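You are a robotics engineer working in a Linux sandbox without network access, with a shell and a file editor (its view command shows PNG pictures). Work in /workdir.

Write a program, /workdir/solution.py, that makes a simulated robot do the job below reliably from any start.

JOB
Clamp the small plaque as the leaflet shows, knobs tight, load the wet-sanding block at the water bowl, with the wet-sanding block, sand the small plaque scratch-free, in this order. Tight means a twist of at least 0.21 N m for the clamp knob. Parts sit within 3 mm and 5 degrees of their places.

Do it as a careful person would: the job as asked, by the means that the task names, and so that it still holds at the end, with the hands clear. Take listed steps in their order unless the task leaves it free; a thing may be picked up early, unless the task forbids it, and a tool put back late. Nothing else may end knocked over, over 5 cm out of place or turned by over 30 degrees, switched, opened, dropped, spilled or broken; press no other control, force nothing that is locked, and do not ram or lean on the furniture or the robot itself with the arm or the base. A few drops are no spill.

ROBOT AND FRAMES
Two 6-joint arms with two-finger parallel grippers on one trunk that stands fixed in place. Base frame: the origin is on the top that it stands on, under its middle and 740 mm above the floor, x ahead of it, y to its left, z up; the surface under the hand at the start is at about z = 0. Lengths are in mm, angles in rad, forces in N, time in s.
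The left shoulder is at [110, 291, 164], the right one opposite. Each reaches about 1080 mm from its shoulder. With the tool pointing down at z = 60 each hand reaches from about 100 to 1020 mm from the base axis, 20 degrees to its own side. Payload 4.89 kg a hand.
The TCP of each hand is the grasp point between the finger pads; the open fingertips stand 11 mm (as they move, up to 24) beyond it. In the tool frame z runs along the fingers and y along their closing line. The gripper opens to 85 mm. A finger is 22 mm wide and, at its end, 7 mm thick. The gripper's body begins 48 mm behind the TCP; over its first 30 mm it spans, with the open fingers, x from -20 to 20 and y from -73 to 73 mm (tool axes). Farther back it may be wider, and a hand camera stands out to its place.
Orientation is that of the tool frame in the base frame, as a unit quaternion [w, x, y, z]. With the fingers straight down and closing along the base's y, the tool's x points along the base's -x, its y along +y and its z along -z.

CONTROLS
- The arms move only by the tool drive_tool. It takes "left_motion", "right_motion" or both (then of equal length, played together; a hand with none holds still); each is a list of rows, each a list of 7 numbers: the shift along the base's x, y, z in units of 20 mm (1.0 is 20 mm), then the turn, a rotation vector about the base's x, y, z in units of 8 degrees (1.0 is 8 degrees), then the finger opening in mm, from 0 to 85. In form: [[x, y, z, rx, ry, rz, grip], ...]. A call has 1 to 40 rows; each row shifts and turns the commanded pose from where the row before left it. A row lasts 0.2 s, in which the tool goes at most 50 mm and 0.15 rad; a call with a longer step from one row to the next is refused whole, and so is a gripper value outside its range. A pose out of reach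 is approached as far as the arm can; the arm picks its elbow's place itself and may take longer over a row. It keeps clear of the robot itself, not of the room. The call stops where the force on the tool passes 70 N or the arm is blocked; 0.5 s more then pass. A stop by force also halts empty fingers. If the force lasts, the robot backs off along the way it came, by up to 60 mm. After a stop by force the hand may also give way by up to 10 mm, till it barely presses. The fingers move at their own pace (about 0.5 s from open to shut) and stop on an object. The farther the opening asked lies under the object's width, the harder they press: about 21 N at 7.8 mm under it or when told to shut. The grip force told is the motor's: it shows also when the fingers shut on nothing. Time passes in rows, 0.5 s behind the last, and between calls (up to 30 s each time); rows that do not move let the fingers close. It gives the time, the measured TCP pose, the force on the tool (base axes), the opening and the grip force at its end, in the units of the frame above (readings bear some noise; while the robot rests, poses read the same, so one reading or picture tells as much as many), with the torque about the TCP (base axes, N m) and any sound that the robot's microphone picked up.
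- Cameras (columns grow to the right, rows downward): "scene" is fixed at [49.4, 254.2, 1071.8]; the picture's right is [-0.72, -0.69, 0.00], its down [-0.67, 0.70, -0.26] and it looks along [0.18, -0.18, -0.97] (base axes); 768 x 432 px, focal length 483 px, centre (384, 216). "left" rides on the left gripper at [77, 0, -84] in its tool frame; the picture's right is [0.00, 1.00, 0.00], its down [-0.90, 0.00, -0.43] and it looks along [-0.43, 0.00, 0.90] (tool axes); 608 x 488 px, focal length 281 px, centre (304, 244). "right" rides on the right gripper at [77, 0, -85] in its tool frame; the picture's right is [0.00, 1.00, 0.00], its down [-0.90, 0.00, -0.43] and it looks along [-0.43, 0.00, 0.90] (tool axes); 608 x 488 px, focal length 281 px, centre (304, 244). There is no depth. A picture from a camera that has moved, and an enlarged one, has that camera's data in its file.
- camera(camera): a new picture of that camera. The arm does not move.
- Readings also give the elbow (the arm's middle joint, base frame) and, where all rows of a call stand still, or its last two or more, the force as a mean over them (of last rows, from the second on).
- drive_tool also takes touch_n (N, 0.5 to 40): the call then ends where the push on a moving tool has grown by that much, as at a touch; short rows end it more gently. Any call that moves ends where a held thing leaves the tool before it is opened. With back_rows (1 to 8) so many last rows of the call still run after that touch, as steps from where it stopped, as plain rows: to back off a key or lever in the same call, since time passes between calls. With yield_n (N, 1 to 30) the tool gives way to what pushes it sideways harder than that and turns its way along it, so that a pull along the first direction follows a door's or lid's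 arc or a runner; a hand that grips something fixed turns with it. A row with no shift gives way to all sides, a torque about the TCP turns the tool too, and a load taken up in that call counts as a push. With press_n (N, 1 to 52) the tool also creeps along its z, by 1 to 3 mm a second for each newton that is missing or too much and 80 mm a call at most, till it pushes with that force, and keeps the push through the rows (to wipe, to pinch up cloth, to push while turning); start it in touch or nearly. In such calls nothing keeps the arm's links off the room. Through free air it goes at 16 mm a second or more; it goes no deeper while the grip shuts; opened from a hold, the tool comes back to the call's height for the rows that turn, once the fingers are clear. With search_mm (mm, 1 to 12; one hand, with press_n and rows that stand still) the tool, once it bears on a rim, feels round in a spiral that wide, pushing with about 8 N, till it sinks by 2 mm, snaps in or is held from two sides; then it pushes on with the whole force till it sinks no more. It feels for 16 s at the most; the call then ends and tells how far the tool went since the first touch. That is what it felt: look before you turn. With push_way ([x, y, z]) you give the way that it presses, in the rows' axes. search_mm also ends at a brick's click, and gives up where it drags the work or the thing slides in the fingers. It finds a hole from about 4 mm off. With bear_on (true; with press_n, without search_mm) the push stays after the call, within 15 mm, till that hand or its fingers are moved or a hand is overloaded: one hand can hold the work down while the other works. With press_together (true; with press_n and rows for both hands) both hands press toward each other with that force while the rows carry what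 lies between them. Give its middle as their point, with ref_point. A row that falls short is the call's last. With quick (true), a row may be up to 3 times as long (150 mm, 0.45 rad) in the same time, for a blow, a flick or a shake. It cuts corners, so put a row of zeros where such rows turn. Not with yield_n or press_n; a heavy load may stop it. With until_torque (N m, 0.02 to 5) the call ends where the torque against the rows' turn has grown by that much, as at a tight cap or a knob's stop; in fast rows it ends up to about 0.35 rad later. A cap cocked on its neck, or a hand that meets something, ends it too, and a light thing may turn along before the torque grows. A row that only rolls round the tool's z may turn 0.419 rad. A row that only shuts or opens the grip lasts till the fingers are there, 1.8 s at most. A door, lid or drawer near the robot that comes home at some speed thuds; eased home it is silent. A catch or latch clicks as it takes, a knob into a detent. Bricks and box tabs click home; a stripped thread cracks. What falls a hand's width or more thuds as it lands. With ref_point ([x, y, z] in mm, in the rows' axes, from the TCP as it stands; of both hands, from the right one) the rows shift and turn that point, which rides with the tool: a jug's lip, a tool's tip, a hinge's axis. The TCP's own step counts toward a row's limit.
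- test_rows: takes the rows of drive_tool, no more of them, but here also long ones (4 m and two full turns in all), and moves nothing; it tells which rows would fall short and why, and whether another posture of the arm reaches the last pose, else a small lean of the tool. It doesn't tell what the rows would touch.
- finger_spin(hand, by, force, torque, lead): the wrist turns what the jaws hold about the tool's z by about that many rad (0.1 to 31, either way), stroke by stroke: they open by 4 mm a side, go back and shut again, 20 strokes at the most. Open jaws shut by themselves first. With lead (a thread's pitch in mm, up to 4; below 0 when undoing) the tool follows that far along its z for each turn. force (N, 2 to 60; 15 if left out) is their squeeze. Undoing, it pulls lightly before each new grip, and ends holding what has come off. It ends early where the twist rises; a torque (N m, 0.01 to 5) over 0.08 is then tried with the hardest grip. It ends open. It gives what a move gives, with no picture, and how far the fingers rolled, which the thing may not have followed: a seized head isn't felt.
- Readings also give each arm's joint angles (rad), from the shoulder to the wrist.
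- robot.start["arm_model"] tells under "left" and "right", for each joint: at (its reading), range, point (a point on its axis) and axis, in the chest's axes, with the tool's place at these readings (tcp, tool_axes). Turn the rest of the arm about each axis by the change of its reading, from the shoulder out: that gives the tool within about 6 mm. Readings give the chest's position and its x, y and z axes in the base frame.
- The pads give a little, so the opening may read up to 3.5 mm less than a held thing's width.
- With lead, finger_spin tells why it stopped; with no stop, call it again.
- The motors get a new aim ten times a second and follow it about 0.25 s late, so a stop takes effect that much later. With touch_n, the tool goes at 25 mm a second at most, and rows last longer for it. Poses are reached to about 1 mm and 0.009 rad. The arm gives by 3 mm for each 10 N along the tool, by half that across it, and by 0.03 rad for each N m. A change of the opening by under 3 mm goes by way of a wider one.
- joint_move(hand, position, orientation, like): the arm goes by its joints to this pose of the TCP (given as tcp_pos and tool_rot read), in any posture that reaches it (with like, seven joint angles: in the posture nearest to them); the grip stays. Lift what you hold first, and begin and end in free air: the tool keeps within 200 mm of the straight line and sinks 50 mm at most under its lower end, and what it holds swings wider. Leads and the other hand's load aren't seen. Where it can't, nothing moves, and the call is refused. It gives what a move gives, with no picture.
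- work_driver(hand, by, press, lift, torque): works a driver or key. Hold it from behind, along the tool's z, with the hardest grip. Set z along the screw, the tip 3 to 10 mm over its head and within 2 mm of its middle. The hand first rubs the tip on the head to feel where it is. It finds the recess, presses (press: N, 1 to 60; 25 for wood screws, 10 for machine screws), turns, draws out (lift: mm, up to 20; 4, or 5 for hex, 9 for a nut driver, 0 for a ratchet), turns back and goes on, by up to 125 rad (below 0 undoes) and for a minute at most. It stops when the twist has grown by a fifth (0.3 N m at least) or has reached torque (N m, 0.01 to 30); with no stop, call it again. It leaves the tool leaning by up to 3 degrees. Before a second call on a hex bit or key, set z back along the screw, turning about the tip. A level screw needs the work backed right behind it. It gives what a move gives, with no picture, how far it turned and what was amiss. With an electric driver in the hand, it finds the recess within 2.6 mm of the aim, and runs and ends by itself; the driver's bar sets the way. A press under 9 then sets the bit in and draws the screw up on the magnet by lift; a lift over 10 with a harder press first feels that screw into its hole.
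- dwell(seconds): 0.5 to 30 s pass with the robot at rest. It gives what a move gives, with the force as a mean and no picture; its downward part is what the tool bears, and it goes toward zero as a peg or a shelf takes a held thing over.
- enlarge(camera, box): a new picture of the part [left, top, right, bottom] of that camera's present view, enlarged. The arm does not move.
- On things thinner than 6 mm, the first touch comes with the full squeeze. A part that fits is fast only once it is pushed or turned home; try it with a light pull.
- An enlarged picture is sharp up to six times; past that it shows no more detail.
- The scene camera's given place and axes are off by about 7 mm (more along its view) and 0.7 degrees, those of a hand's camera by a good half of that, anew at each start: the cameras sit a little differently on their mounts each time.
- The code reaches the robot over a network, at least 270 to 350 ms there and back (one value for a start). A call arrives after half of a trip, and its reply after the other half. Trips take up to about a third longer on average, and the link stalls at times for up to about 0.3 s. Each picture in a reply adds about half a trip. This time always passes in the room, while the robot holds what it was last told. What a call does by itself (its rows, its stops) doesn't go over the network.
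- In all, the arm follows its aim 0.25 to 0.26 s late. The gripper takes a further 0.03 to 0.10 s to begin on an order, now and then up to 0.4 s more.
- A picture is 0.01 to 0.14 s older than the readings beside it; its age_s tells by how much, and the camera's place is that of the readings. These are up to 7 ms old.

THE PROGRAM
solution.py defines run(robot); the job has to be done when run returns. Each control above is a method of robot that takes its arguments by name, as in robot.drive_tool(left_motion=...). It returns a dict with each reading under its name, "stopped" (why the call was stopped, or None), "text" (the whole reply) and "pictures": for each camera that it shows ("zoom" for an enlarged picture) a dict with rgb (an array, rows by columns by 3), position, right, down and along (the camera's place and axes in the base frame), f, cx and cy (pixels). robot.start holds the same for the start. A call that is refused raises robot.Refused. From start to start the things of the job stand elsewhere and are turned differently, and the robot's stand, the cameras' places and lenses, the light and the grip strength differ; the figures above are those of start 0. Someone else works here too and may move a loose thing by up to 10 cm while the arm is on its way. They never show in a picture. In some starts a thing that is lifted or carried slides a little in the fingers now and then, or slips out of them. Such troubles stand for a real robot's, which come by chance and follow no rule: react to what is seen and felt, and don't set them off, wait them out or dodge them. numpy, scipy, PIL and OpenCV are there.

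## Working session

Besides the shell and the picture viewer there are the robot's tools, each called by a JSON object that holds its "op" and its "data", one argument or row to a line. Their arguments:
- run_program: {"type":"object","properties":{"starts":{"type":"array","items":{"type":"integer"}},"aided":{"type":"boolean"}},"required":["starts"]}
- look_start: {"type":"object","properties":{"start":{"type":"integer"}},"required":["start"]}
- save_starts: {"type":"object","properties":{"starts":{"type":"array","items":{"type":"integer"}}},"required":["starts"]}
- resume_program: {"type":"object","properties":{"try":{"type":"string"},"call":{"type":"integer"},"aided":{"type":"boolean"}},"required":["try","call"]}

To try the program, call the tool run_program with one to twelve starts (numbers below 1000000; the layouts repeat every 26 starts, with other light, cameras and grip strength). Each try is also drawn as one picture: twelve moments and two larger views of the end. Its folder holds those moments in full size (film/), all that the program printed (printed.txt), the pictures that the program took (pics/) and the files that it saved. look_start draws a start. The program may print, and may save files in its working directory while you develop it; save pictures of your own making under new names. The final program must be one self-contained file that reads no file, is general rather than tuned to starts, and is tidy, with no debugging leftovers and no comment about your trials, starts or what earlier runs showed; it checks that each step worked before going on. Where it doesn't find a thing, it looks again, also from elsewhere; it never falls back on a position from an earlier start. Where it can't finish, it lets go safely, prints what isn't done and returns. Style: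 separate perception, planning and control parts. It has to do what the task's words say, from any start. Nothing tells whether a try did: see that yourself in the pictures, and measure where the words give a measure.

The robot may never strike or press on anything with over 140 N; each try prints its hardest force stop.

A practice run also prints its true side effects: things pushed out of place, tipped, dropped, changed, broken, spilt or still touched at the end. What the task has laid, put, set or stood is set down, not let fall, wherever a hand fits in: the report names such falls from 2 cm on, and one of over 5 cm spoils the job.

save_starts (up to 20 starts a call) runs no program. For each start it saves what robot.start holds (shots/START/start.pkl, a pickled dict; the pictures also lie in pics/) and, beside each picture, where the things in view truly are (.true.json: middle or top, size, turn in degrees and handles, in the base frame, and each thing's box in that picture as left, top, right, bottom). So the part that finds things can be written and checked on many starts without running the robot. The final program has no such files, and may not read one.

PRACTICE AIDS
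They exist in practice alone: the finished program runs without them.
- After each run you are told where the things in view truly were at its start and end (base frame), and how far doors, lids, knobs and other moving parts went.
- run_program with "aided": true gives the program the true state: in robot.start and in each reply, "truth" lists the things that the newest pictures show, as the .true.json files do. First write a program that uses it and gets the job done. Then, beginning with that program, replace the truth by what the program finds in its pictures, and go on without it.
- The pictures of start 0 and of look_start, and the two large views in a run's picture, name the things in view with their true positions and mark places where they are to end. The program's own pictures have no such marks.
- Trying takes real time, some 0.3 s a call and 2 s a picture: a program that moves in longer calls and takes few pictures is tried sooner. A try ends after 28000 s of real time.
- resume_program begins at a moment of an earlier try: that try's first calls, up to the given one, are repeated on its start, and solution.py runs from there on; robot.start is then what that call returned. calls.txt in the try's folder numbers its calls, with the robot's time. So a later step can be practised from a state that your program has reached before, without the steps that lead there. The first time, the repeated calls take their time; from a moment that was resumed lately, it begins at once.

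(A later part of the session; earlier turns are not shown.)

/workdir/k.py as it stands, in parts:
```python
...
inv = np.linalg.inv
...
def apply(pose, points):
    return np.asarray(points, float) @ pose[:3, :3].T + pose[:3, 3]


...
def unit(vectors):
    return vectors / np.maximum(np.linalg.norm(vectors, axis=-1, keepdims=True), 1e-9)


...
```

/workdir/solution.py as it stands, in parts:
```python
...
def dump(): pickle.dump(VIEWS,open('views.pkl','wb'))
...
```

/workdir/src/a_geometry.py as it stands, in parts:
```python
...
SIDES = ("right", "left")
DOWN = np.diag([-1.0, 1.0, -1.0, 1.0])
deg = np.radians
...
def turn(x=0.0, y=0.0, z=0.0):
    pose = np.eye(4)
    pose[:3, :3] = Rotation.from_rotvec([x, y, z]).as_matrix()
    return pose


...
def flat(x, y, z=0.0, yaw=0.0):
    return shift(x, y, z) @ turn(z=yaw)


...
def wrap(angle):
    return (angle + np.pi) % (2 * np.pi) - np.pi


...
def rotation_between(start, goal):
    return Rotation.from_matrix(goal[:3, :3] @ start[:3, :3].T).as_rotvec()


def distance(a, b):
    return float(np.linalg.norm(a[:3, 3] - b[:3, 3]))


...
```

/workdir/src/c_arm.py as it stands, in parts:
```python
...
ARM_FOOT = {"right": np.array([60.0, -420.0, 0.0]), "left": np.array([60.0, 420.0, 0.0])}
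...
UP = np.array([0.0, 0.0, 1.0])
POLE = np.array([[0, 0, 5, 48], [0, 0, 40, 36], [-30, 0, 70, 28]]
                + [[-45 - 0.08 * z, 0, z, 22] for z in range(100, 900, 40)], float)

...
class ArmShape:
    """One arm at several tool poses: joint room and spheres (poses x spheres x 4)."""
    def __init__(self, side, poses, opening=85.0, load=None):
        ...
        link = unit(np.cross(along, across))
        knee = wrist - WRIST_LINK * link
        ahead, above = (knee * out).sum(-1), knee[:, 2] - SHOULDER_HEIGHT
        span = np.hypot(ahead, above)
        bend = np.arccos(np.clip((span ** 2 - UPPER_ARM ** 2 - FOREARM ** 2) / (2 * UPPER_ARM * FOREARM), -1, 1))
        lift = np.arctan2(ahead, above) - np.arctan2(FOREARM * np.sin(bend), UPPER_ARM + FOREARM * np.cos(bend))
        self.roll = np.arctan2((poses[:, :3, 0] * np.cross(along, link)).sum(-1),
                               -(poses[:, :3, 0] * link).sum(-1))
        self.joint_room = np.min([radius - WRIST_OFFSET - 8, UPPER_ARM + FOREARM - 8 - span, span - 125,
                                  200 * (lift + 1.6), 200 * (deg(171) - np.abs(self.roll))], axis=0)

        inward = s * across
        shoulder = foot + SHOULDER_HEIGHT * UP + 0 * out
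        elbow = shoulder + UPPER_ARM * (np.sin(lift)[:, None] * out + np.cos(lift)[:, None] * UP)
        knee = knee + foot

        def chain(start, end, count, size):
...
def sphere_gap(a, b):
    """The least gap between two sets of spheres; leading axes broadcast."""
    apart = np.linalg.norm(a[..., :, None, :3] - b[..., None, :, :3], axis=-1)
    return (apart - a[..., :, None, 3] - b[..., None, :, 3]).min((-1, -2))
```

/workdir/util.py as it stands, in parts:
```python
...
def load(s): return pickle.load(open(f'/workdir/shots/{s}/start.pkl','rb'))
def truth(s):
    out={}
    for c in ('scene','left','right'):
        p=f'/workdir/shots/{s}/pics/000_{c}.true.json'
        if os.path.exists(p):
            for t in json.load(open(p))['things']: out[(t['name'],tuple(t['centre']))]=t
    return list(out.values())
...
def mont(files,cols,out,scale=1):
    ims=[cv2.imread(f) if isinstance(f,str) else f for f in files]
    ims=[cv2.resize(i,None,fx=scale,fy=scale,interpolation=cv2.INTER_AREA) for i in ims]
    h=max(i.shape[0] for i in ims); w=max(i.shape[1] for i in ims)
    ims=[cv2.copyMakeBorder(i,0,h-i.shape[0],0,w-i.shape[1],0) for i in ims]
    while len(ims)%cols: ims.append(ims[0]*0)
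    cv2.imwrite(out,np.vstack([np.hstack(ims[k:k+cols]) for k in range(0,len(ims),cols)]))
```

View /workdir/v/a.png

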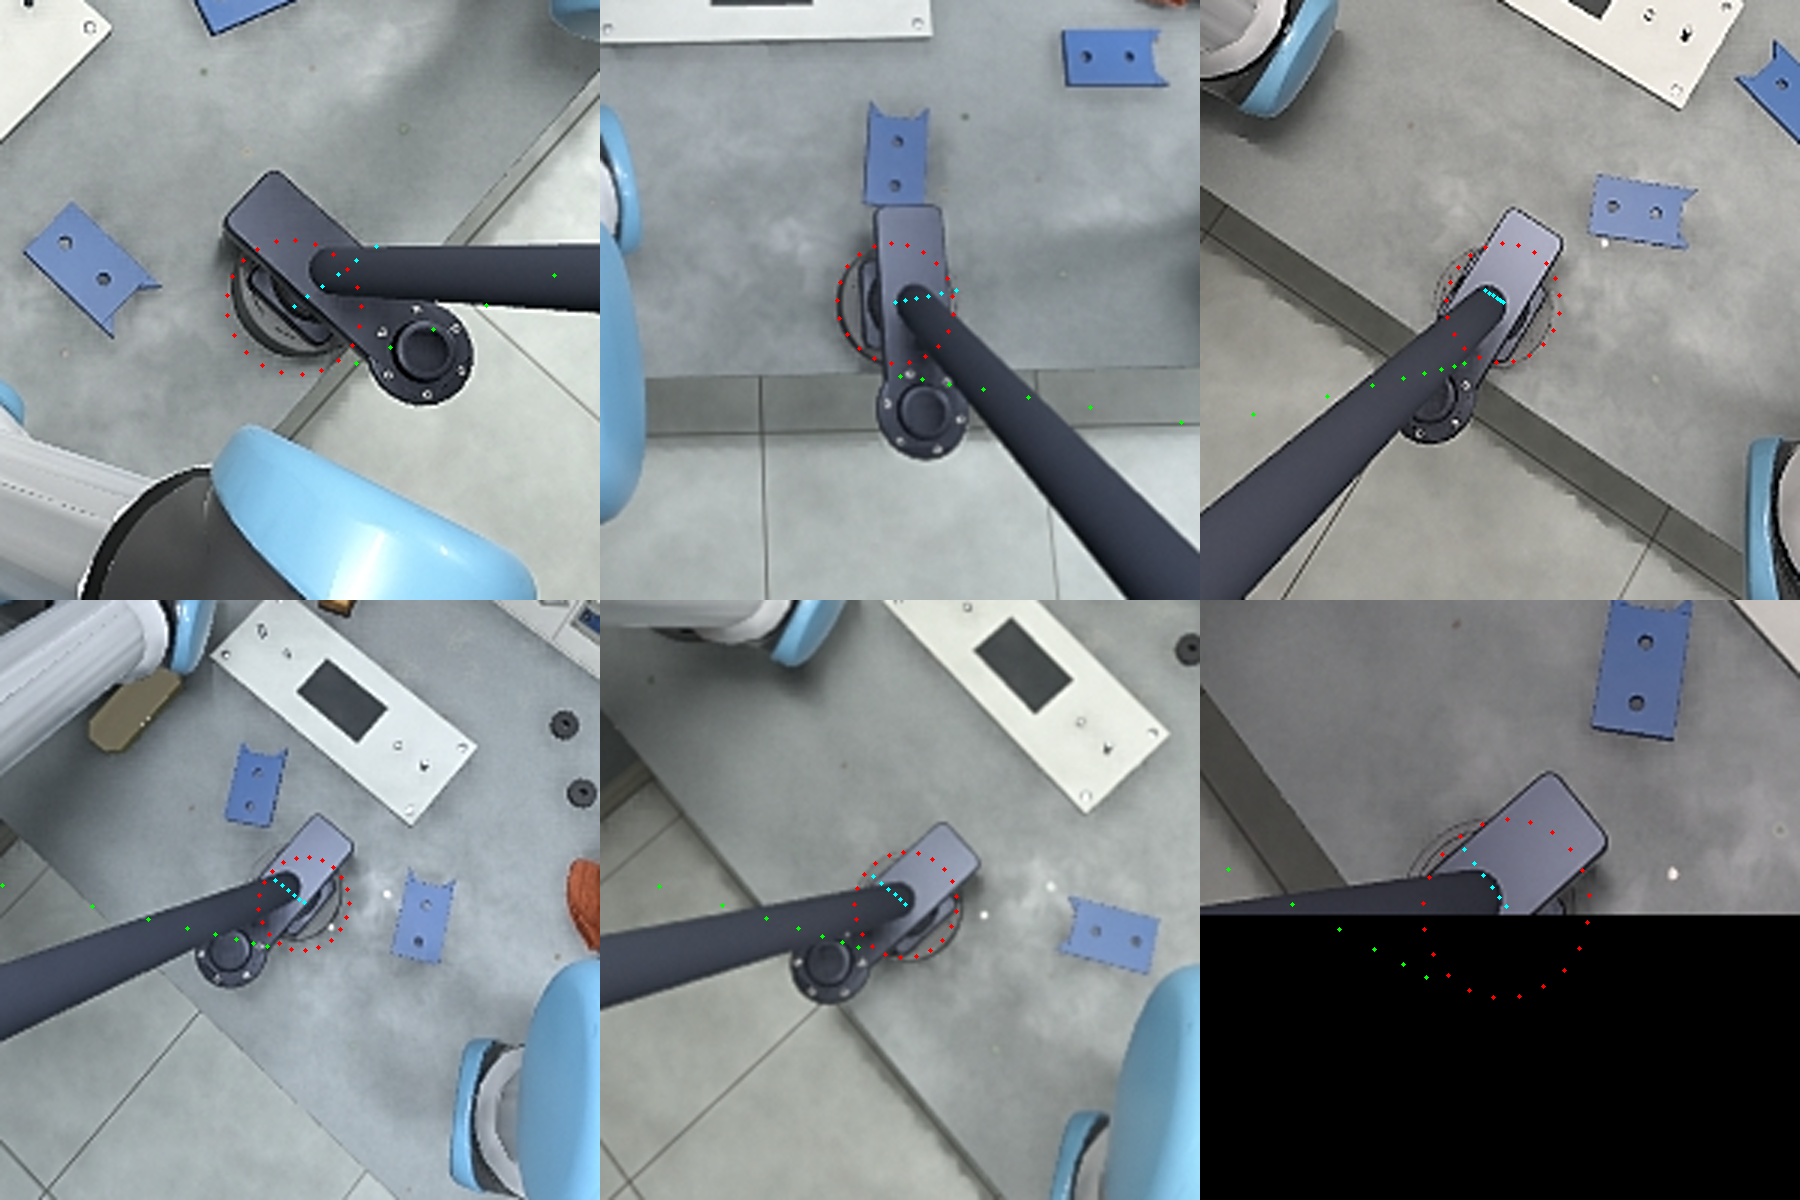

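```bash
cd /workdir; cat > t2.py <<'EOF'
from k import *
from util import load,truth,mont
import time
class View:
    def __init__(self,picture):
        self.rgb=np.asarray(picture['rgb'],np.float32)
        self.pose=np.eye(4); self.pose[:3]=np.array([picture[k] for k in('right','down','along','position')],float).T
        self.f=picture['f']; self.centre=np.array([picture['cx'],picture['cy']])-.5
        self.grey=self.rgb.mean(2)
    def project(self,points):
        l=apply(inv(self.pose),points); return self.centre+self.f*l[...,:2]/np.maximum(l[...,2:],1e-3)
    def rays(self,px):
        return unit(np.concatenate([(px-self.centre)/self.f,np.ones((len(px),1))],1)@self.pose[:3,:3].T)
def sample(img,uv):
    return cv2.remap(img,uv[...,0].astype('float32'),uv[...,1].astype('float32'),cv2.INTER_LINEAR,borderValue=np.nan)
def wall(v):
    c=v.pose[:3,3]
    g=np.log(v.grey+5); g[295:]=np.nan
    xs=np.arange(0,720,6.); ys=np.arange(c[1]-30,c[1]+400,2.)
    X,Y=np.meshgrid(xs,ys); im=sample(g,v.project(np.stack([X,Y,0*X],-1)))
    step=np.full_like(im,np.nan); step[6:-6]=im[:-12]-im[12:]
    s=np.nan_to_num(np.nanpercentile(step,30,axis=1))*(np.isfinite(step).sum(1)>25)
    s=np.convolve(s,np.ones(9)/9,'same')
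    k=s.argmax(); s2=s.copy(); s2[max(0,k-15):k+15]=0
    return ys[k],s[k],s2.max()
def board(a,b):
    sift=cv2.SIFT_create(contrastThreshold=.02)
    def feat(v):
        g=np.clip(v.grey*200/np.percentile(v.grey,97),0,255).astype('uint8')
        k,d=sift.detectAndCompute(g,None); return np.array([q.pt for q in k]),d
    (pa,da),(pb,db)=feat(a),feat(b)
    m=[x for x,y in cv2.BFMatcher().knnMatch(da,db,k=2) if x.distance<.85*y.distance]
    ra=a.rays(pa[[x.queryIdx for x in m]]); rb=b.rays(pb[[x.trainIdx for x in m]])
    d=b.pose[:3,3]-a.pose[:3,3]; c=(ra*rb).sum(1); ta=(ra@d-c*(rb@d))/(1-c*c+1e-9); tb=(c*(ra@d)-rb@d)/(1-c*c+1e-9)
    A=a.pose[:3,3]+ra*ta[:,None]; B=b.pose[:3,3]+rb*tb[:,None]
    ok=(np.linalg.norm(A-B,axis=1)<12)&(ta>0)&(tb>0); P=((A+B)/2)[ok]
    return P[(P[:,2]>20)&(P[:,2]<280)&(P[:,0]>350)]
import warnings; warnings.simplefilter('ignore')
for s in range(26):
    d=load(s); L=View(d['pictures']['left']); R=View(d['pictures']['right'])
    P=board(L,R)
    print(s,np.round(wall(L),2),len(P))
EOF
python t2.py
```

```text
0 [5.535e+02 4.000e-01 1.300e-01] 9
1 [5.528e+02 6.800e-01 1.100e-01] 18
2 [5.564e+02 5.700e-01 7.000e-02] 37
3 [5.514e+02 5.400e-01 5.000e-02] 8
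4 [5.52e+02 5.50e-01 7.00e-02] 56
5 [5.563e+02 7.000e-01 1.400e-01] 11
6 [5.523e+02 4.900e-01 1.000e-01] 3
7 [7.52e+02 4.60e-01 2.00e-02] 1
8 [6.078e+02 6.500e-01 1.300e-01] 8
9 [5.601e+02 6.700e-01 1.200e-01] 18
10 [6.54e+02 6.10e-01 1.70e-01] 2
11 [8.555e+02 5.800e-01 1.300e-01] 2
12 [5.554e+02 5.300e-01 1.200e-01] 15
13 [7.536e+02 4.500e-01 5.000e-02] 0
14 [5.551e+02 4.900e-01 7.000e-02] 18
15 [5.577e+02 5.600e-01 9.000e-02] 10
16 [5.599e+02 5.500e-01 1.200e-01] 9
17 [5.581e+02 7.100e-01 7.000e-02] 20
18 [5.652e+02 6.000e-01 1.200e-01] 22
19 [5.619e+02 6.700e-01 1.400e-01] 11
20 [6.562e+02 4.500e-01 1.300e-01] 8
21 [5.566e+02 5.500e-01 6.000e-02] 21
22 [5.551e+02 6.600e-01 1.200e-01] 10
23 [5.505e+02 6.000e-01 8.000e-02] 12
24 [8.56e+02 5.70e-01 1.50e-01] 4
25 [7.636e+02 5.100e-01 9.000e-02] 1
```

```bash
cd /workdir; python - <<'EOF'
s=open('src/c_arm.py').read()
s=s.replace('''POLE = np.array([[0, 0, 5, 48], [0, 0, 40, 36], [-30, 0, 70, 28]]
                + [[-45 - 0.08 * z, 0, z, 22] for z in range(100, 900, 40)], float)''','''POLE = np.array([[0, 0, 0, 50], [0, 0, 45, 28]] + [[-0.27 * z, 0, 65 + z, 19] for z in range(0, 800, 25)], float)''')
s=s.replace("span - 125,","span - 155,")
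open('src/c_arm.py','w').write(s)
EOF
cat > src/d_route.py <<'EOF'


@dataclass
class Room:
    """What is known of the surroundings."""
    wall: float = np.inf
    leaflet: np.ndarray = None
    things: list = field(default_factory=list)

    def fixture_gap(self, spheres):
        """The gap to the side wall and the leaflet, for each pose."""
        gap = self.wall - spheres[..., 1]
        if self.leaflet is not None:
            gap = np.minimum(gap, leaflet_distance(self.leaflet, spheres[..., :3]))
        return (gap - spheres[..., 3]).min(-1)

    def thing_gap(self, spheres, ignore=()):
        """The gap to the things on the table, for each pose."""
        gaps = [(thing.distance(spheres[..., :3]) - spheres[..., 3]).min(-1)
                for thing in self.things if thing not in ignore]
        return np.min(gaps, axis=0) if gaps else np.full(spheres.shape[:-2], np.inf)


@dataclass
class Mover:
    """An arm as it is about to move: what it carries and what it has to keep clear of."""
    side: str
    room: Room
    opening: float = 85.0
    load: np.ndarray = None
    other: np.ndarray = None
    ignore: tuple = ()

    def shape(self, poses):
        return ArmShape(self.side, poses, self.opening, self.load)

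    def margins(self, poses):
        """Spare room at each pose (poses x kinds of limit); below zero it is too tight."""
        arm = self.shape(poses)
        tool = np.concatenate([arm.hand, arm.load], 1)
        moving = np.concatenate([arm.trunk[:, 5:], arm.forearm, tool], 1)
        return np.stack([
            arm.joint_room,
            sphere_gap(tool, arm.trunk) - 12,
            sphere_gap(moving, POLE) - 2,
            sphere_gap(moving, self.other) - 15,
            self.room.fixture_gap(moving) - 10,
            self.room.thing_gap(tool, self.ignore) - 2], -1)

    def margin(self, poses):
        return float(self.margins(poses).min())

    def glide(self, start, goal, bow=0.0, stride=40.0):
        """Poses from start to goal: straight, or with bow 1 on an arc round the arm's foot."""
        foot = ARM_FOOT[self.side]
        ends = self.shape([start, goal])
        yaws, tilts = zip(*map(yaw_and_tilt, (start, goal)))
        joints_way = np.diff(ends.roll + ends.azimuth)[0]
        spin = joints_way + wrap(yaws[1] - yaws[0] - joints_way)
        a, b = start[:3, 3] - foot, goal[:3, 3] - foot
        bearing, radius = np.arctan2([a[1], b[1]], [a[0], b[0]]), np.hypot([a[0], b[0]], [a[1], b[1]])
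        length = np.linalg.norm(b - a)
        if bow:
            length = np.linalg.norm([radius.max() * np.ptp(bearing), np.ptp(radius), b[2] - a[2]])
        count = int(np.ceil(max(length / stride, (abs(spin) + np.linalg.norm(tilts[1] - tilts[0])) / 0.13, 1)))
        poses = []
        for t in np.arange(1, count + 1) / count:
            place = a + t * (b - a)
            heading = np.interp(t, [0, 1], bearing)
            arc = np.interp(t, [0, 1], radius) * np.array([np.cos(heading), np.sin(heading)])
            place[:2] += bow * (arc - place[:2])
            poses.append(flat(*(foot + place), yaws[0] + t * spin) @ turn(*(tilts[0] + t * (tilts[1] - tilts[0]))) @ DOWN)
        return poses

    def routes(self, start, goal, tries=60):
        """Clear ways from start to goal, the plainest first."""
        allowed = np.minimum(self.margins([start, goal]).min(0) - 3, 0)
        for vias, bow in itertools.islice(self.detours(start, goal), tries):
            stops = [start, *vias, goal]
            if vias and (self.margins(vias) < allowed).any():
                continue
            path = [pose for a, b in zip(stops, stops[1:]) for pose in self.glide(a, b, bow)]
            if (self.margins(path) >= allowed).all():
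                yield path

    @staticmethod
    def detours(start, goal):
        def placed(orientation, place):
            pose = orientation.copy()
            pose[:3, 3] = place
            return pose

        a, b = start[:3, 3], goal[:3, 3]
        top = max(a[2], b[2])
        level = [placed(start, [*a[:2], top]), placed(goal, [*b[:2], top])]
        for vias in ([], level, [placed(goal, a)], [placed(start, b)]):
            yield from ((vias, 0.0), (vias, 1.0))
        chance = np.random.default_rng(0)
        for spread in itertools.count(60, 6):
            middle = (a + b) / 2 + [*chance.uniform(-spread, spread, 2), 0]
            middle[2] = top + chance.choice([0, 1]) * chance.uniform(0, spread)
            ends = [[start], [goal], [start, goal]][chance.integers(3)]
            yield [placed(end, middle) for end in ends], float(chance.integers(2))


def yaw_and_tilt(pose):
    """Split a tool's orientation into a turn about the vertical and a tilt that rides with it."""
    x, y, z, w = Rotation.from_matrix((pose @ DOWN)[:3, :3]).as_quat()
    yaw = wrap(2 * np.arctan2(z, w))
    return yaw, Rotation.from_matrix((turn(z=-yaw) @ pose @ DOWN)[:3, :3]).as_rotvec()
EOF
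cat > t_survey.py <<'EOF'
import pickle
def leaflet_distance(l,p): return 1e3
def qpose(r,side):
    T=np.eye(4); w,x,y,z=r[side+'_tool_rot']; T[:3,:3]=Rotation.from_quat([x,y,z,w]).as_matrix(); T[:3,3]=r[side+'_tcp_pos']; return T
def rows_of(start,poses,grip):
    out=[]
    for a,b in zip([start,*poses],poses):
        out.append([*map(float,(b[:3,3]-a[:3,3])/20),*map(float,np.degrees(rotation_between(a,b))/8),float(grip)])
    return out
def find_wall(p):
    pose=np.eye(4); pose[:3]=np.array([p[k] for k in('right','down','along','position')],float).T
    c=pose[:3,3]; g=np.log(np.asarray(p['rgb'],np.float32).mean(2)+5); g[295:]=np.nan
    xs=np.arange(0,720,6.); ys=np.arange(c[1]-30,c[1]+400,2.)
    X,Y=np.meshgrid(xs,ys); l=apply(inv(pose),np.stack([X,Y,0*X],-1)); uv=(np.array([p['cx'],p['cy']])-.5+p['f']*l[...,:2]/np.maximum(l[...,2:],1e-3)).astype('float32')
    im=cv2.remap(g,uv[...,0],uv[...,1],cv2.INTER_LINEAR,borderValue=np.nan)
    step=np.full_like(im,np.nan); step[6:-6]=im[:-12]-im[12:]
    s=np.nan_to_num(np.nanpercentile(step,30,axis=1))*(np.isfinite(step).sum(1)>25)
    return ys[np.convolve(s,np.ones(9)/9,'same').argmax()]
def run(robot):
    import warnings; warnings.simplefilter('ignore')
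    st={'r':robot.start}; room=Room(wall=find_wall(robot.start['pictures']['left'])); V=[]
    def pose(s): return qpose(st['r'],s)
    def go(side,goal):
        oth=[s for s in SIDES if s!=side][0]
        m=Mover(side,room,other=ArmShape(oth,pose(oth)).all[0])
        mg=m.margins([goal])[0]
        if mg.min()<0: print('goal tight',side,goal[:3,3],mg.round()); return False
        for path in m.routes(pose(side),goal):
            for k in range(0,len(path),40):
                st['r']=robot.drive_tool(**{side+'_motion':rows_of(pose(side),path[k:k+40],85)})
                if st['r']['stopped']: print(st['r']['stopped'])
            if distance(pose(side),goal)>6: print('short',side,goal[:3,3],pose(side)[:3,3],mg.round()); return False
            return True
        print('no route',side,goal[:3,3]); return False
    def look(side,tag):
        r=robot.camera(camera=side); V.append(dict(tag=tag,side=side,pic=r['pictures'][side],tcp={s:pose(s) for s in SIDES},truth=r.get('truth')))
    for s in SIDES: V.append(dict(tag='start',side=s,pic=robot.start['pictures'][s],tcp={s:pose(s) for s in SIDES},truth=robot.start.get('truth')))
    for s in SIDES:
        p=pose(s).copy(); p[2,3]=max(p[2,3],380); go(s,p)
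    w=room.wall
    def T(x,y,z,a): return flat(x,y,z,deg(a))@DOWN
    if go('left',T(330,w-200,380,0)): look('left','L0')
    if go('left',T(330,w-200,380,165)): look('left','L1')
    go('left',T(330,w-180,520,0))
    y0=min(w-520,200)
    for tag,p in (('R0',T(330,y0,380,0)),('R1',T(300,y0-130,380,0)),('R2',T(330,y0-180,380,170)),('R3',T(330,y0+20,380,170)),('R4',T(160,y0-20,380,90))):
        if go('right',p): look('right',tag)
    pickle.dump(V,open('views.pkl','wb'))
EOF
cat src/a_geometry.py src/c_arm.py src/d_route.py t_survey.py > solution.py; python -c "import solution"
```

```text
(no output)
```

{"op": "run_program", "data": {
  "starts": [0,1,2,4,7,8,11,12,13,15,17,24],
  "aided": true
}}

```text
start 0: the program ran to its end; ended at 32 s after 16 calls; force stops 0; side effects: none; picture: runs/016_start0/film.png
truly, at the start (base frame, mm): small plaque middle [282.0, 331.0, 9.0], turned 44.0 degrees; jig jaw middle [185.0, -153.0, 6.0], turned 68.0 degrees; jig jaw middle [120.0, 96.0, 6.0], turned 0.0 degrees; clamp knob middle [281.0, -119.0, 10.0], turned 140.0 degrees; clamp knob middle [378.0, -134.0, 10.0], turned 137.0 degrees; wet-sanding block middle [406.0, 215.0, 21.0], turned 159.0 degrees; water bowl middle [343.0, 492.0, 22.0], turned -76.0 degrees; sanding leaflet middle [564.0, 157.0, 133.0], turned -91.0 degrees
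truly, at the end (base frame, mm): small plaque middle [282.0, 331.0, 9.0], turned 44.0 degrees; jig jaw middle [185.0, -153.0, 6.0], turned 68.0 degrees; jig jaw middle [120.0, 96.0, 6.0], turned 0.0 degrees; clamp knob middle [281.0, -119.0, 10.0], turned 140.0 degrees; clamp knob middle [378.0, -134.0, 10.0], turned 137.0 degrees; wet-sanding block middle [406.0, 215.0, 21.0], turned 159.0 degrees; water bowl middle [343.0, 492.0, 22.0], turned -76.0 degrees
goal tight left [390.2 403.4 380. ] [189. 249. 151. 261.  -6.  inf]

start 1: the program ran to its end; ended at 32 s after 17 calls; force stops 0; side effects: none; picture: runs/016_start1/film.png
truly, at the start (base frame, mm): small plaque middle [282.0, 322.0, 9.0], turned 177.0 degrees; jig jaw middle [143.0, -35.0, 6.0], turned -47.0 degrees; jig jaw middle [245.0, -113.0, 6.0], turned -98.0 degrees; clamp knob middle [410.0, 110.0, 10.0], turned -168.0 degrees; clamp knob middle [310.0, -119.0, 10.0], turned 1.0 degrees; wet-sanding block middle [408.0, 307.0, 21.0], turned 93.0 degrees; water bowl middle [275.0, 489.0, 22.0], turned -150.0 degrees; sanding leaflet middle [567.0, 117.0, 133.0], turned -97.0 degrees
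truly, at the end (base frame, mm): small plaque middle [282.0, 322.0, 9.0], turned 177.0 degrees; jig jaw middle [143.0, -35.0, 6.0], turned -47.0 degrees; jig jaw middle [245.0, -113.0, 6.0], turned -98.0 degrees; clamp knob middle [410.0, 110.0, 10.0], turned -168.0 degrees; clamp knob middle [310.0, -119.0, 10.0], turned 1.0 degrees; wet-sanding block middle [408.0, 307.0, 21.0], turned 93.0 degrees; water bowl middle [275.0, 489.0, 22.0], turned -150.0 degrees

start 2: the program ran to its end; ended at 32 s after 17 calls; force stops 0; side effects: none; picture: runs/016_start2/film.png
truly, at the start (base frame, mm): small plaque middle [105.0, 203.0, 9.0], turned 107.0 degrees; jig jaw middle [64.0, -122.0, 6.0], turned -179.0 degrees; jig jaw middle [256.0, -113.0, 6.0], turned -32.0 degrees; clamp knob middle [436.0, -57.0, 10.0], turned -108.0 degrees; clamp knob middle [357.0, -138.0, 10.0], turned -31.0 degrees; wet-sanding block middle [420.0, 205.0, 21.0], turned -175.0 degrees; water bowl middle [361.0, 399.0, 22.0], turned -77.0 degrees; sanding leaflet middle [576.0, 101.0, 133.0], turned -90.0 degrees; orange t-shirt middle [353.0, -317.0, 31.0]
truly, at the end (base frame, mm): small plaque middle [105.0, 203.0, 9.0], turned 107.0 degrees; jig jaw middle [64.0, -122.0, 6.0], turned -179.0 degrees; jig jaw middle [256.0, -113.0, 6.0], turned -32.0 degrees; clamp knob middle [436.0, -57.0, 10.0], turned -108.0 degrees; clamp knob middle [357.0, -138.0, 10.0], turned -31.0 degrees; wet-sanding block middle [420.0, 205.0, 21.0], turned -175.0 degrees; water bowl middle [361.0, 399.0, 22.0], turned -77.0 degrees

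start 4: the program ran to its end; ended at 32 s after 17 calls; force stops 0; side effects: none; picture: runs/016_start4/film.png
truly, at the start (base frame, mm): small plaque middle [300.0, 300.0, 9.0], turned -15.0 degrees; jig jaw middle [436.0, 44.0, 6.0], turned 119.0 degrees; jig jaw middle [128.0, 61.0, 6.0], turned 31.0 degrees; clamp knob middle [321.0, -105.0, 10.0], turned 74.0 degrees; clamp knob middle [415.0, -165.0, 10.0], turned 163.0 degrees; wet-sanding block middle [450.0, 333.0, 21.0], turned -42.0 degrees; water bowl middle [290.0, 453.0, 22.0], turned 59.0 degrees; sanding leaflet middle [613.0, 118.0, 133.0], turned -89.0 degrees
truly, at the end (base frame, mm): small plaque middle [300.0, 300.0, 9.0], turned -15.0 degrees; jig jaw middle [436.0, 44.0, 6.0], turned 119.0 degrees; jig jaw middle [128.0, 61.0, 6.0], turned 31.0 degrees; clamp knob middle [321.0, -105.0, 10.0], turned 74.0 degrees; clamp knob middle [415.0, -165.0, 10.0], turned 163.0 degrees; wet-sanding block middle [450.0, 333.0, 21.0], turned -42.0 degrees; water bowl middle [290.0, 453.0, 22.0], turned 59.0 degrees

start 7: the program ran to its end; ended at 30 s after 15 calls; force stops 0; side effects: none; picture: runs/016_start7/film.png
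truly, at the start (base frame, mm): small plaque middle [322.0, 542.0, 9.0], turned 1.0 degrees; jig jaw middle [147.0, 82.0, 6.0], turned -43.0 degrees; jig jaw middle [161.0, 196.0, 6.0], turned 5.0 degrees; clamp knob middle [413.0, 286.0, 10.0], turned 67.0 degrees; clamp knob middle [317.0, 97.0, 10.0], turned -178.0 degrees; wet-sanding block middle [295.0, 650.0, 21.0], turned 93.0 degrees; water bowl middle [142.0, 655.0, 22.0], turned -169.0 degrees; orange t-shirt middle [353.0, -117.0, 31.0]; sanding leaflet middle [601.0, 333.0, 133.0], turned -82.0 degrees
truly, at the end (base frame, mm): small plaque middle [322.0, 542.0, 9.0], turned 1.0 degrees; jig jaw middle [147.0, 82.0, 6.0], turned -43.0 degrees; jig jaw middle [161.0, 196.0, 6.0], turned 5.0 degrees; clamp knob middle [413.0, 286.0, 10.0], turned 67.0 degrees; clamp knob middle [317.0, 97.0, 10.0], turned -178.0 degrees; wet-sanding block middle [295.0, 650.0, 21.0], turned 93.0 degrees; water bowl middle [142.0, 655.0, 22.0], turned -169.0 degrees; sanding leaflet middle [601.0, 333.0, 133.0], turned -82.0 degrees
goal tight right [160. 180. 380.] [136. 280. 208. -38. 522.  inf]

start 8: the program ran to its end; ended at 32 s after 16 calls; force stops 0; side effects: none; picture: runs/016_start8/film.png
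truly, at the start (base frame, mm): small plaque middle [212.0, 335.0, 9.0], turned 33.0 degrees; jig jaw middle [443.0, 191.0, 6.0], turned -166.0 degrees; jig jaw middle [383.0, -49.0, 6.0], turned 0.0 degrees; clamp knob middle [417.0, 23.0, 10.0], turned -124.0 degrees; clamp knob middle [439.0, -143.0, 10.0], turned 150.0 degrees; wet-sanding block middle [446.0, 318.0, 21.0], turned -75.0 degrees; water bowl middle [240.0, 491.0, 22.0], turned -168.0 degrees; sanding leaflet middle [622.0, 144.0, 133.0], turned -88.0 degrees; orange t-shirt middle [353.0, -267.0, 31.0]
truly, at the end (base frame, mm): small plaque middle [212.0, 335.0, 9.0], turned 33.0 degrees; jig jaw middle [443.0, 191.0, 6.0], turned -166.0 degrees; jig jaw middle [383.0, -49.0, 6.0], turned 0.0 degrees; clamp knob middle [417.0, 23.0, 10.0], turned -124.0 degrees; clamp knob middle [439.0, -143.0, 10.0], turned 150.0 degrees; wet-sanding block middle [446.0, 318.0, 21.0], turned -75.0 degrees; water bowl middle [240.0, 491.0, 22.0], turned -168.0 degrees
goal tight left [445.3 469.9 380. ] [247. 275. 198. 274.  -1.  inf]

start 11: the program ran to its end; ended at 28 s after 14 calls; force stops 0; side effects: none; picture: runs/016_start11/film.png
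truly, at the start (base frame, mm): small plaque middle [280.0, 655.0, 9.0], turned -20.0 degrees; jig jaw middle [289.0, 148.0, 6.0], turned -13.0 degrees; jig jaw middle [150.0, 299.0, 6.0], turned -21.0 degrees; clamp knob middle [439.0, 207.0, 10.0], turned 121.0 degrees; clamp knob middle [524.0, 194.0, 10.0], turned 148.0 degrees; wet-sanding block middle [396.0, 652.0, 21.0], turned 65.0 degrees; water bowl middle [102.0, 666.0, 22.0], turned 170.0 degrees; orange t-shirt middle [353.0, -17.0, 31.0]
truly, at the end (base frame, mm): small plaque middle [280.0, 655.0, 9.0], turned -20.0 degrees; jig jaw middle [289.0, 148.0, 6.0], turned -13.0 degrees; jig jaw middle [150.0, 299.0, 6.0], turned -21.0 degrees; clamp knob middle [439.0, 207.0, 10.0], turned 121.0 degrees; clamp knob middle [524.0, 194.0, 10.0], turned 148.0 degrees; wet-sanding block middle [396.0, 652.0, 21.0], turned 65.0 degrees; water bowl middle [102.0, 666.0, 22.0], turned 170.0 degrees; orange t-shirt middle [353.0, -17.0, 31.0]
goal tight left [308.7 779.7 380. ] [253. 280. 316. 224.  -8.  inf]
goal tight right [160. 180. 380.] [136. 280. 208. -24. 626.  inf]

start 12: the program ran to its end; ended at 33 s after 17 calls; force stops 0; side effects: none; picture: runs/016_start12/film.png
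truly, at the start (base frame, mm): small plaque middle [202.0, 337.0, 9.0], turned -179.0 degrees; jig jaw middle [121.0, -146.0, 6.0], turned -57.0 degrees; jig jaw middle [322.0, -160.0, 6.0], turned 60.0 degrees; clamp knob middle [376.0, 126.0, 10.0], turned -76.0 degrees; clamp knob middle [385.0, -1.0, 10.0], turned 37.0 degrees; wet-sanding block middle [328.0, 321.0, 21.0], turned 114.0 degrees; water bowl middle [236.0, 479.0, 22.0], turned -132.0 degrees; sanding leaflet middle [537.0, 67.0, 133.0], turned -90.0 degrees; orange t-shirt middle [303.0, -317.0, 31.0]
truly, at the end (base frame, mm): small plaque middle [202.0, 337.0, 9.0], turned -179.0 degrees; jig jaw middle [121.0, -146.0, 6.0], turned -57.0 degrees; jig jaw middle [322.0, -160.0, 6.0], turned 60.0 degrees; clamp knob middle [376.0, 126.0, 10.0], turned -76.0 degrees; clamp knob middle [385.0, -1.0, 10.0], turned 37.0 degrees; wet-sanding block middle [328.0, 321.0, 21.0], turned 114.0 degrees; water bowl middle [236.0, 479.0, 22.0], turned -132.0 degrees

start 13: the program ran to its end; ended at 31 s after 14 calls; force stops 0; side effects: none; picture: runs/016_start13/film.png
truly, at the start (base frame, mm): small plaque middle [311.0, 537.0, 9.0], turned -32.0 degrees; jig jaw middle [145.0, 88.0, 6.0], turned -8.0 degrees; jig jaw middle [421.0, 240.0, 6.0], turned 103.0 degrees; clamp knob middle [393.0, 121.0, 10.0], turned 146.0 degrees; clamp knob middle [507.0, 126.0, 10.0], turned 17.0 degrees; wet-sanding block middle [415.0, 407.0, 21.0], turned 163.0 degrees; water bowl middle [111.0, 667.0, 22.0], turned 121.0 degrees; orange t-shirt middle [353.0, -117.0, 31.0]
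truly, at the end (base frame, mm): small plaque middle [311.0, 537.0, 9.0], turned -32.0 degrees; jig jaw middle [145.0, 88.0, 6.0], turned -8.0 degrees; jig jaw middle [421.0, 240.0, 6.0], turned 103.0 degrees; clamp knob middle [393.0, 121.0, 10.0], turned 146.0 degrees; clamp knob middle [507.0, 126.0, 10.0], turned 17.0 degrees; wet-sanding block middle [415.0, 407.0, 21.0], turned 163.0 degrees; water bowl middle [111.0, 667.0, 22.0], turned 121.0 degrees
short right [330. 220. 380.] [331.1 218.4 386.1] [ 69. 280. 166.  93. 450.  inf]
goal tight right [160. 180. 380.] [136. 280. 208. -37. 524.  inf]

start 15: the program ran to its end; ended at 33 s after 17 calls; force stops 0; side effects: none; picture: runs/016_start15/film.png
truly, at the start (base frame, mm): small plaque middle [36.0, 285.0, 9.0], turned -178.0 degrees; jig jaw middle [71.0, -121.0, 6.0], turned -152.0 degrees; jig jaw middle [60.0, 116.0, 6.0], turned -150.0 degrees; clamp knob middle [340.0, -111.0, 10.0], turned 65.0 degrees; clamp knob middle [289.0, -173.0, 10.0], turned -41.0 degrees; wet-sanding block middle [302.0, 199.0, 21.0], turned 20.0 degrees; water bowl middle [312.0, 461.0, 22.0], turned 54.0 degrees; sanding leaflet middle [507.0, 33.0, 133.0], turned -89.0 degrees
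truly, at the end (base frame, mm): small plaque middle [36.0, 285.0, 9.0], turned -178.0 degrees; jig jaw middle [71.0, -121.0, 6.0], turned -152.0 degrees; jig jaw middle [60.0, 116.0, 6.0], turned -150.0 degrees; clamp knob middle [340.0, -111.0, 10.0], turned 65.0 degrees; clamp knob middle [289.0, -173.0, 10.0], turned -41.0 degrees; wet-sanding block middle [302.0, 199.0, 21.0], turned 20.0 degrees; water bowl middle [312.0, 461.0, 22.0], turned 54.0 degrees

start 17: the program ran to its end; ended at 32 s after 17 calls; force stops 0; side effects: none; picture: runs/016_start17/film.png
truly, at the start (base frame, mm): small plaque middle [256.0, 437.0, 9.0], turned 104.0 degrees; jig jaw middle [135.0, 124.0, 6.0], turned 139.0 degrees; jig jaw middle [121.0, -135.0, 6.0], turned -29.0 degrees; clamp knob middle [412.0, 9.0, 10.0], turned -131.0 degrees; clamp knob middle [446.0, -73.0, 10.0], turned -110.0 degrees; wet-sanding block middle [361.0, 319.0, 21.0], turned -174.0 degrees; water bowl middle [433.0, 473.0, 22.0], turned 179.0 degrees; sanding leaflet middle [595.0, 103.0, 133.0], turned -87.0 degrees
truly, at the end (base frame, mm): small plaque middle [256.0, 437.0, 9.0], turned 104.0 degrees; jig jaw middle [135.0, 124.0, 6.0], turned 139.0 degrees; jig jaw middle [121.0, -135.0, 6.0], turned -29.0 degrees; clamp knob middle [412.0, 9.0, 10.0], turned -131.0 degrees; clamp knob middle [446.0, -73.0, 10.0], turned -110.0 degrees; wet-sanding block middle [361.0, 319.0, 21.0], turned -174.0 degrees; water bowl middle [433.0, 473.0, 22.0], turned 179.0 degrees

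start 24: the program ran to its end; ended at 28 s after 14 calls; force stops 0; side effects: none; picture: runs/016_start24/film.png
truly, at the start (base frame, mm): small plaque middle [317.0, 605.0, 9.0], turned 167.0 degrees; jig jaw middle [125.0, 218.0, 6.0], turned -138.0 degrees; jig jaw middle [333.0, 142.0, 6.0], turned 6.0 degrees; clamp knob middle [383.0, 319.0, 10.0], turned 172.0 degrees; clamp knob middle [464.0, 357.0, 10.0], turned -64.0 degrees; wet-sanding block middle [473.0, 680.0, 21.0], turned -134.0 degrees; water bowl middle [86.0, 736.0, 22.0], turned 35.0 degrees; orange t-shirt middle [353.0, -17.0, 31.0]
truly, at the end (base frame, mm): small plaque middle [317.0, 605.0, 9.0], turned 167.0 degrees; jig jaw middle [125.0, 218.0, 6.0], turned -138.0 degrees; jig jaw middle [333.0, 142.0, 6.0], turned 6.0 degrees; clamp knob middle [383.0, 319.0, 10.0], turned 172.0 degrees; clamp knob middle [464.0, 357.0, 10.0], turned -64.0 degrees; wet-sanding block middle [473.0, 680.0, 21.0], turned -134.0 degrees; water bowl middle [86.0, 736.0, 22.0], turned 35.0 degrees; orange t-shirt middle [353.0, -17.0, 31.0]
goal tight left [309.  777.9 380. ] [253. 279. 315. 226.  -6.  inf]
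goal tight right [160. 180. 380.] [136. 280. 208. -23. 626.  inf]
```

```bash
cd /workdir; python -c "
from util import *
ims=[]
for s in (1,13,15,24):
    V=pickle.load(open(f'runs/016_start{s}/views.pkl','rb'))[2:]
    row=[v['pic']['rgb'][:,:,::-1].copy() for v in V]
    while len(row)<7: row.append(row[0]*0)
    ims+=row
mont(ims,7,'v/a.png',.45)
print(V[0]['truth'][0], V[0]['pic'].keys())
"
```

```text
{'name': 'small plaque', 'centre': [317.0, 605.0, 9.0], 'size': [124.0, 52.0, 18.0], 'yaw': 167.0, 'tilt': 0, 'foot_top_z': [0.0, 18.0]} dict_keys(['position', 'right', 'down', 'along', 'f', 'cx', 'cy', 'age_s', 'rgb'])
```

View /workdir/v/a.png

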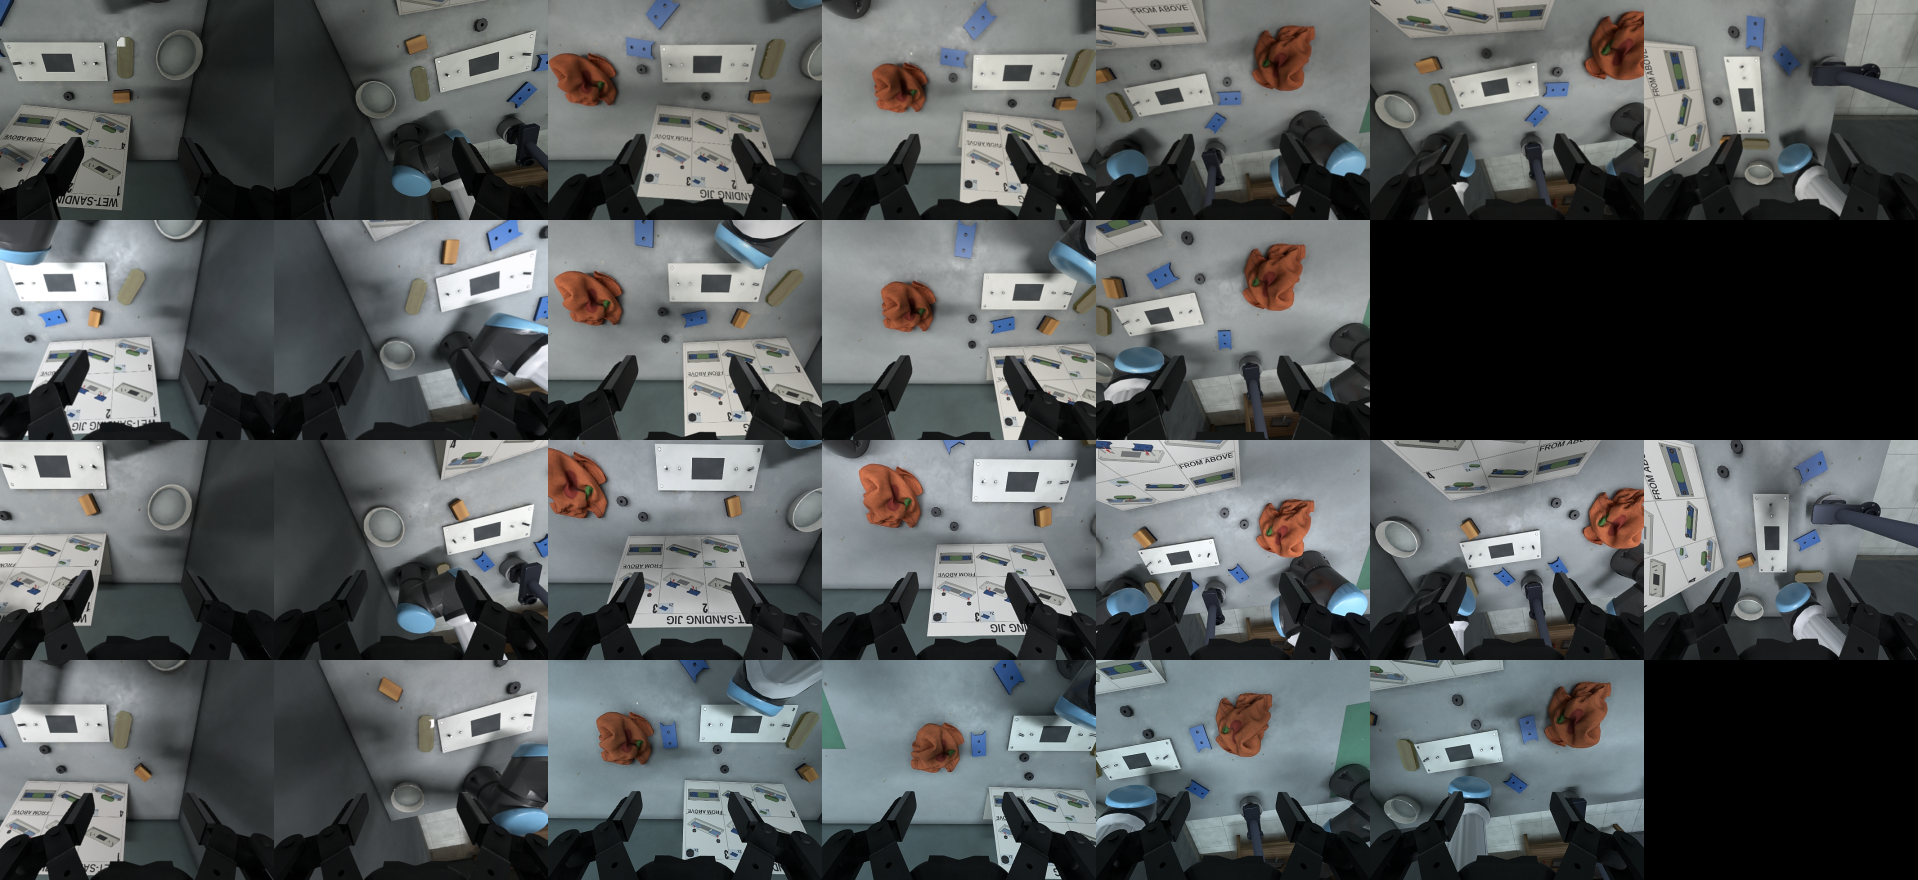

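```bash
cd /workdir; cat > src/b_percept.py <<'EOF'


# ----------------------------------------------------------------------------
# Perception
# ----------------------------------------------------------------------------

class View:
    """A picture with its camera's pose, balanced so that the table is about 1 in each colour."""

    def __init__(self, picture, camera=None):
        self.camera = camera_pose(picture) if camera is None else camera
        self.focal = float(picture["f"])
        self.centre = np.array([picture["cx"], picture["cy"]], float) - 0.5
        rgb = np.asarray(picture["rgb"], np.float32)[..., :3]
        self.rgb = cv2.GaussianBlur(rgb, (0, 0), 0.7) / table_colour(rgb)
        self.grey = self.rgb.mean(2)
        self.hidden = np.zeros(self.grey.shape, np.uint8)

    def project(self, points):
        local = apply(inv(self.camera), points)
        return self.centre + self.focal * local[..., :2] / np.maximum(local[..., 2:], 1e-2)

    def rays(self, pixels):
        local = np.concatenate([(pixels - self.centre) / self.focal, np.ones((len(pixels), 1))], 1)
        return unit(local @ self.camera[:3, :3].T)

    def sample(self, image, pixels):
        """Values of an image at pixels; NaN outside the picture and where something hides the table."""
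        u, v = (np.ascontiguousarray(np.clip(pixels[..., k], -9, 9999), np.float32) for k in (0, 1))
        masked = np.where(self.hidden, np.nan, image).astype(np.float32)
        return cv2.remap(masked, u, v, cv2.INTER_LINEAR, borderValue=np.nan)


def camera_pose(picture):
    pose = np.eye(4)
    axes = np.array([picture[key] for key in ("right", "down", "along")], float).T
    pose[:3, :3] = Rotation.from_matrix(axes).as_matrix()
    pose[:3, 3] = picture["position"]
    return pose


def table_colour(rgb):
    """The colour of the plain, light surfaces that fill most of a picture."""
    pixels = rgb[::4, ::4].reshape(-1, 3) + 1
    grey = pixels.mean(1)
    plain = np.ptp(pixels, axis=1) < 0.42 * grey
    light = grey > 0.45 * np.percentile(grey, 90)
    chosen = pixels[plain & light] if (plain & light).sum() > 200 else pixels
    shade = np.median(chosen / chosen.mean(1, keepdims=True), axis=0)
    return (shade * np.median(chosen.mean(1))).astype(np.float32)
EOF
cat src/a_geometry.py src/b_percept.py src/c_arm.py > k.py; cat > t3.py <<'EOF'
from k import *
import pickle,glob,collections
from util import load,truth
np.set_printoptions(precision=2,suppress=True,linewidth=200)
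D=collections.defaultdict(list)
def add(pic,T):
    v=View(pic); v.hidden[295:]=1
    for t in T:
        c=np.array(t['centre'],float); 
        if 'size' not in t: continue
        top=c[2]+t['size'][2]/2
        o={'jig jaw':[(8,14),(8,-14)],'small plaque':[(30,0),(-30,0),(0,0)],'clamp knob':[(10,0),(-10,0)],'wet-sanding block':[(10,0),(-10,0)],'orange t-shirt':[(40,0),(-40,0)],'water bowl':[(0,0)]}.get(t['name'])
        if o is None: continue
        P=apply(flat(c[0],c[1],top if t['name']!='water bowl' else 20,deg(t.get('yaw',0) or 0)),[(*p,0) for p in o])
        uv=v.project(P)[None]
        col=np.stack([v.sample(v.rgb[...,k],uv)[0] for k in range(3)],-1)
        for q in col:
            if np.isfinite(q).all(): D[t['name']].append(q)
    X=np.array([[x,y,0] for x in(180,500) for y in range(-200,500,50)],float)
    col=np.stack([v.sample(v.rgb[...,k],v.project(X)[None])[0] for k in range(3)],-1)
    D['table']+=[q for q in col if np.isfinite(q).all()]
for f in glob.glob('runs/016_*/views.pkl'):
    for w in pickle.load(open(f,'rb')): add(w['pic'],w['truth'])
for s in range(26):
    d=load(s)
    for c in('left','right'): add(d['pictures'][c],truth(s))
for k,a in D.items():
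    a=np.array(a); r,g,b=a.T; q=[3,10,50,90,97]
    print(k,len(a),'\n  L',np.percentile(a.mean(1),q),'b-r',np.percentile((b-r)/(b+r+.1),q),'yel',np.percentile(((r+g)/2-b)/((r+g)/2+b+.1),q),'r-g',np.percentile((r-g)/(r+g+.1),q))
EOF
python t3.py
```

```text
small plaque 241 
  L [0.58 0.6  0.71 0.82 1.38] b-r [-0.16 -0.15 -0.14 -0.13 -0.1 ] yel [0.09 0.12 0.13 0.13 0.13] r-g [0.01 0.02 0.04 0.05 0.06]
jig jaw 278 
  L [0.42 0.55 0.76 0.96 1.04] b-r [0.2  0.24 0.35 0.43 0.45] yel [-0.34 -0.32 -0.27 -0.2  -0.16] r-g [-0.24 -0.22 -0.16 -0.09 -0.08]
clamp knob 440 
  L [0.24 0.31 0.45 0.67 0.74] b-r [-0.01 -0.    0.    0.02  0.03] yel [-0.02 -0.02 -0.01 -0.    0.  ] r-g [-0.01 -0.    0.01  0.01  0.02]
wet-sanding block 241 
  L [0.56 0.62 0.75 0.84 0.9 ] b-r [-0.41 -0.4  -0.37 -0.33 -0.32] yel [0.26 0.27 0.3  0.33 0.33] r-g [0.14 0.15 0.17 0.18 0.18]
table 2736 
  L [0.48 0.66 0.96 1.19 1.29] b-r [-0.04 -0.03  0.    0.01  0.04] yel [-0.03 -0.01 -0.    0.03  0.04] r-g [-0.05 -0.01 -0.    0.02  0.02]
water bowl 64 
  L [0.79 0.84 0.97 1.18 1.74] b-r [-0.01 -0.01 -0.01  0.01  0.02] yel [-0.01 -0.    0.01  0.01  0.01] r-g [-0.02 -0.01 -0.01 -0.    0.  ]
```

```bash
cd /workdir; cat > t4.py <<'EOF'
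from k import *
import pickle,glob
from util import mont
K=[];B=[]
for f in sorted(glob.glob('runs/016_*/views.pkl')):
    for w in pickle.load(open(f,'rb')):
        v=View(w['pic'])
        for t in w['truth']:
            if t['name'] not in('clamp knob','water bowl'): continue
            c=np.array(t['centre'],float); h=40 if t['name']=='clamp knob' else 100
            uv=v.project(c)
            if not(10<uv[0]<598 and 10<uv[1]<290): continue
            X,Y=np.meshgrid(np.linspace(-h,h,100),np.linspace(h,-h,100))
            uv=v.project(np.stack([X+c[0],Y+c[1],0*X+(15 if h==40 else 45)],-1))
            im=np.stack([v.sample(v.rgb[...,k],uv) for k in (2,1,0)],-1)
            (K if h==40 else B).append(np.clip(np.nan_to_num(im)*150,0,255).astype('uint8'))
print(len(K),len(B))
mont(K[::2][:72]+B[:54],18,'v/a.png')
EOF
python t4.py
```

```text
159 40
```

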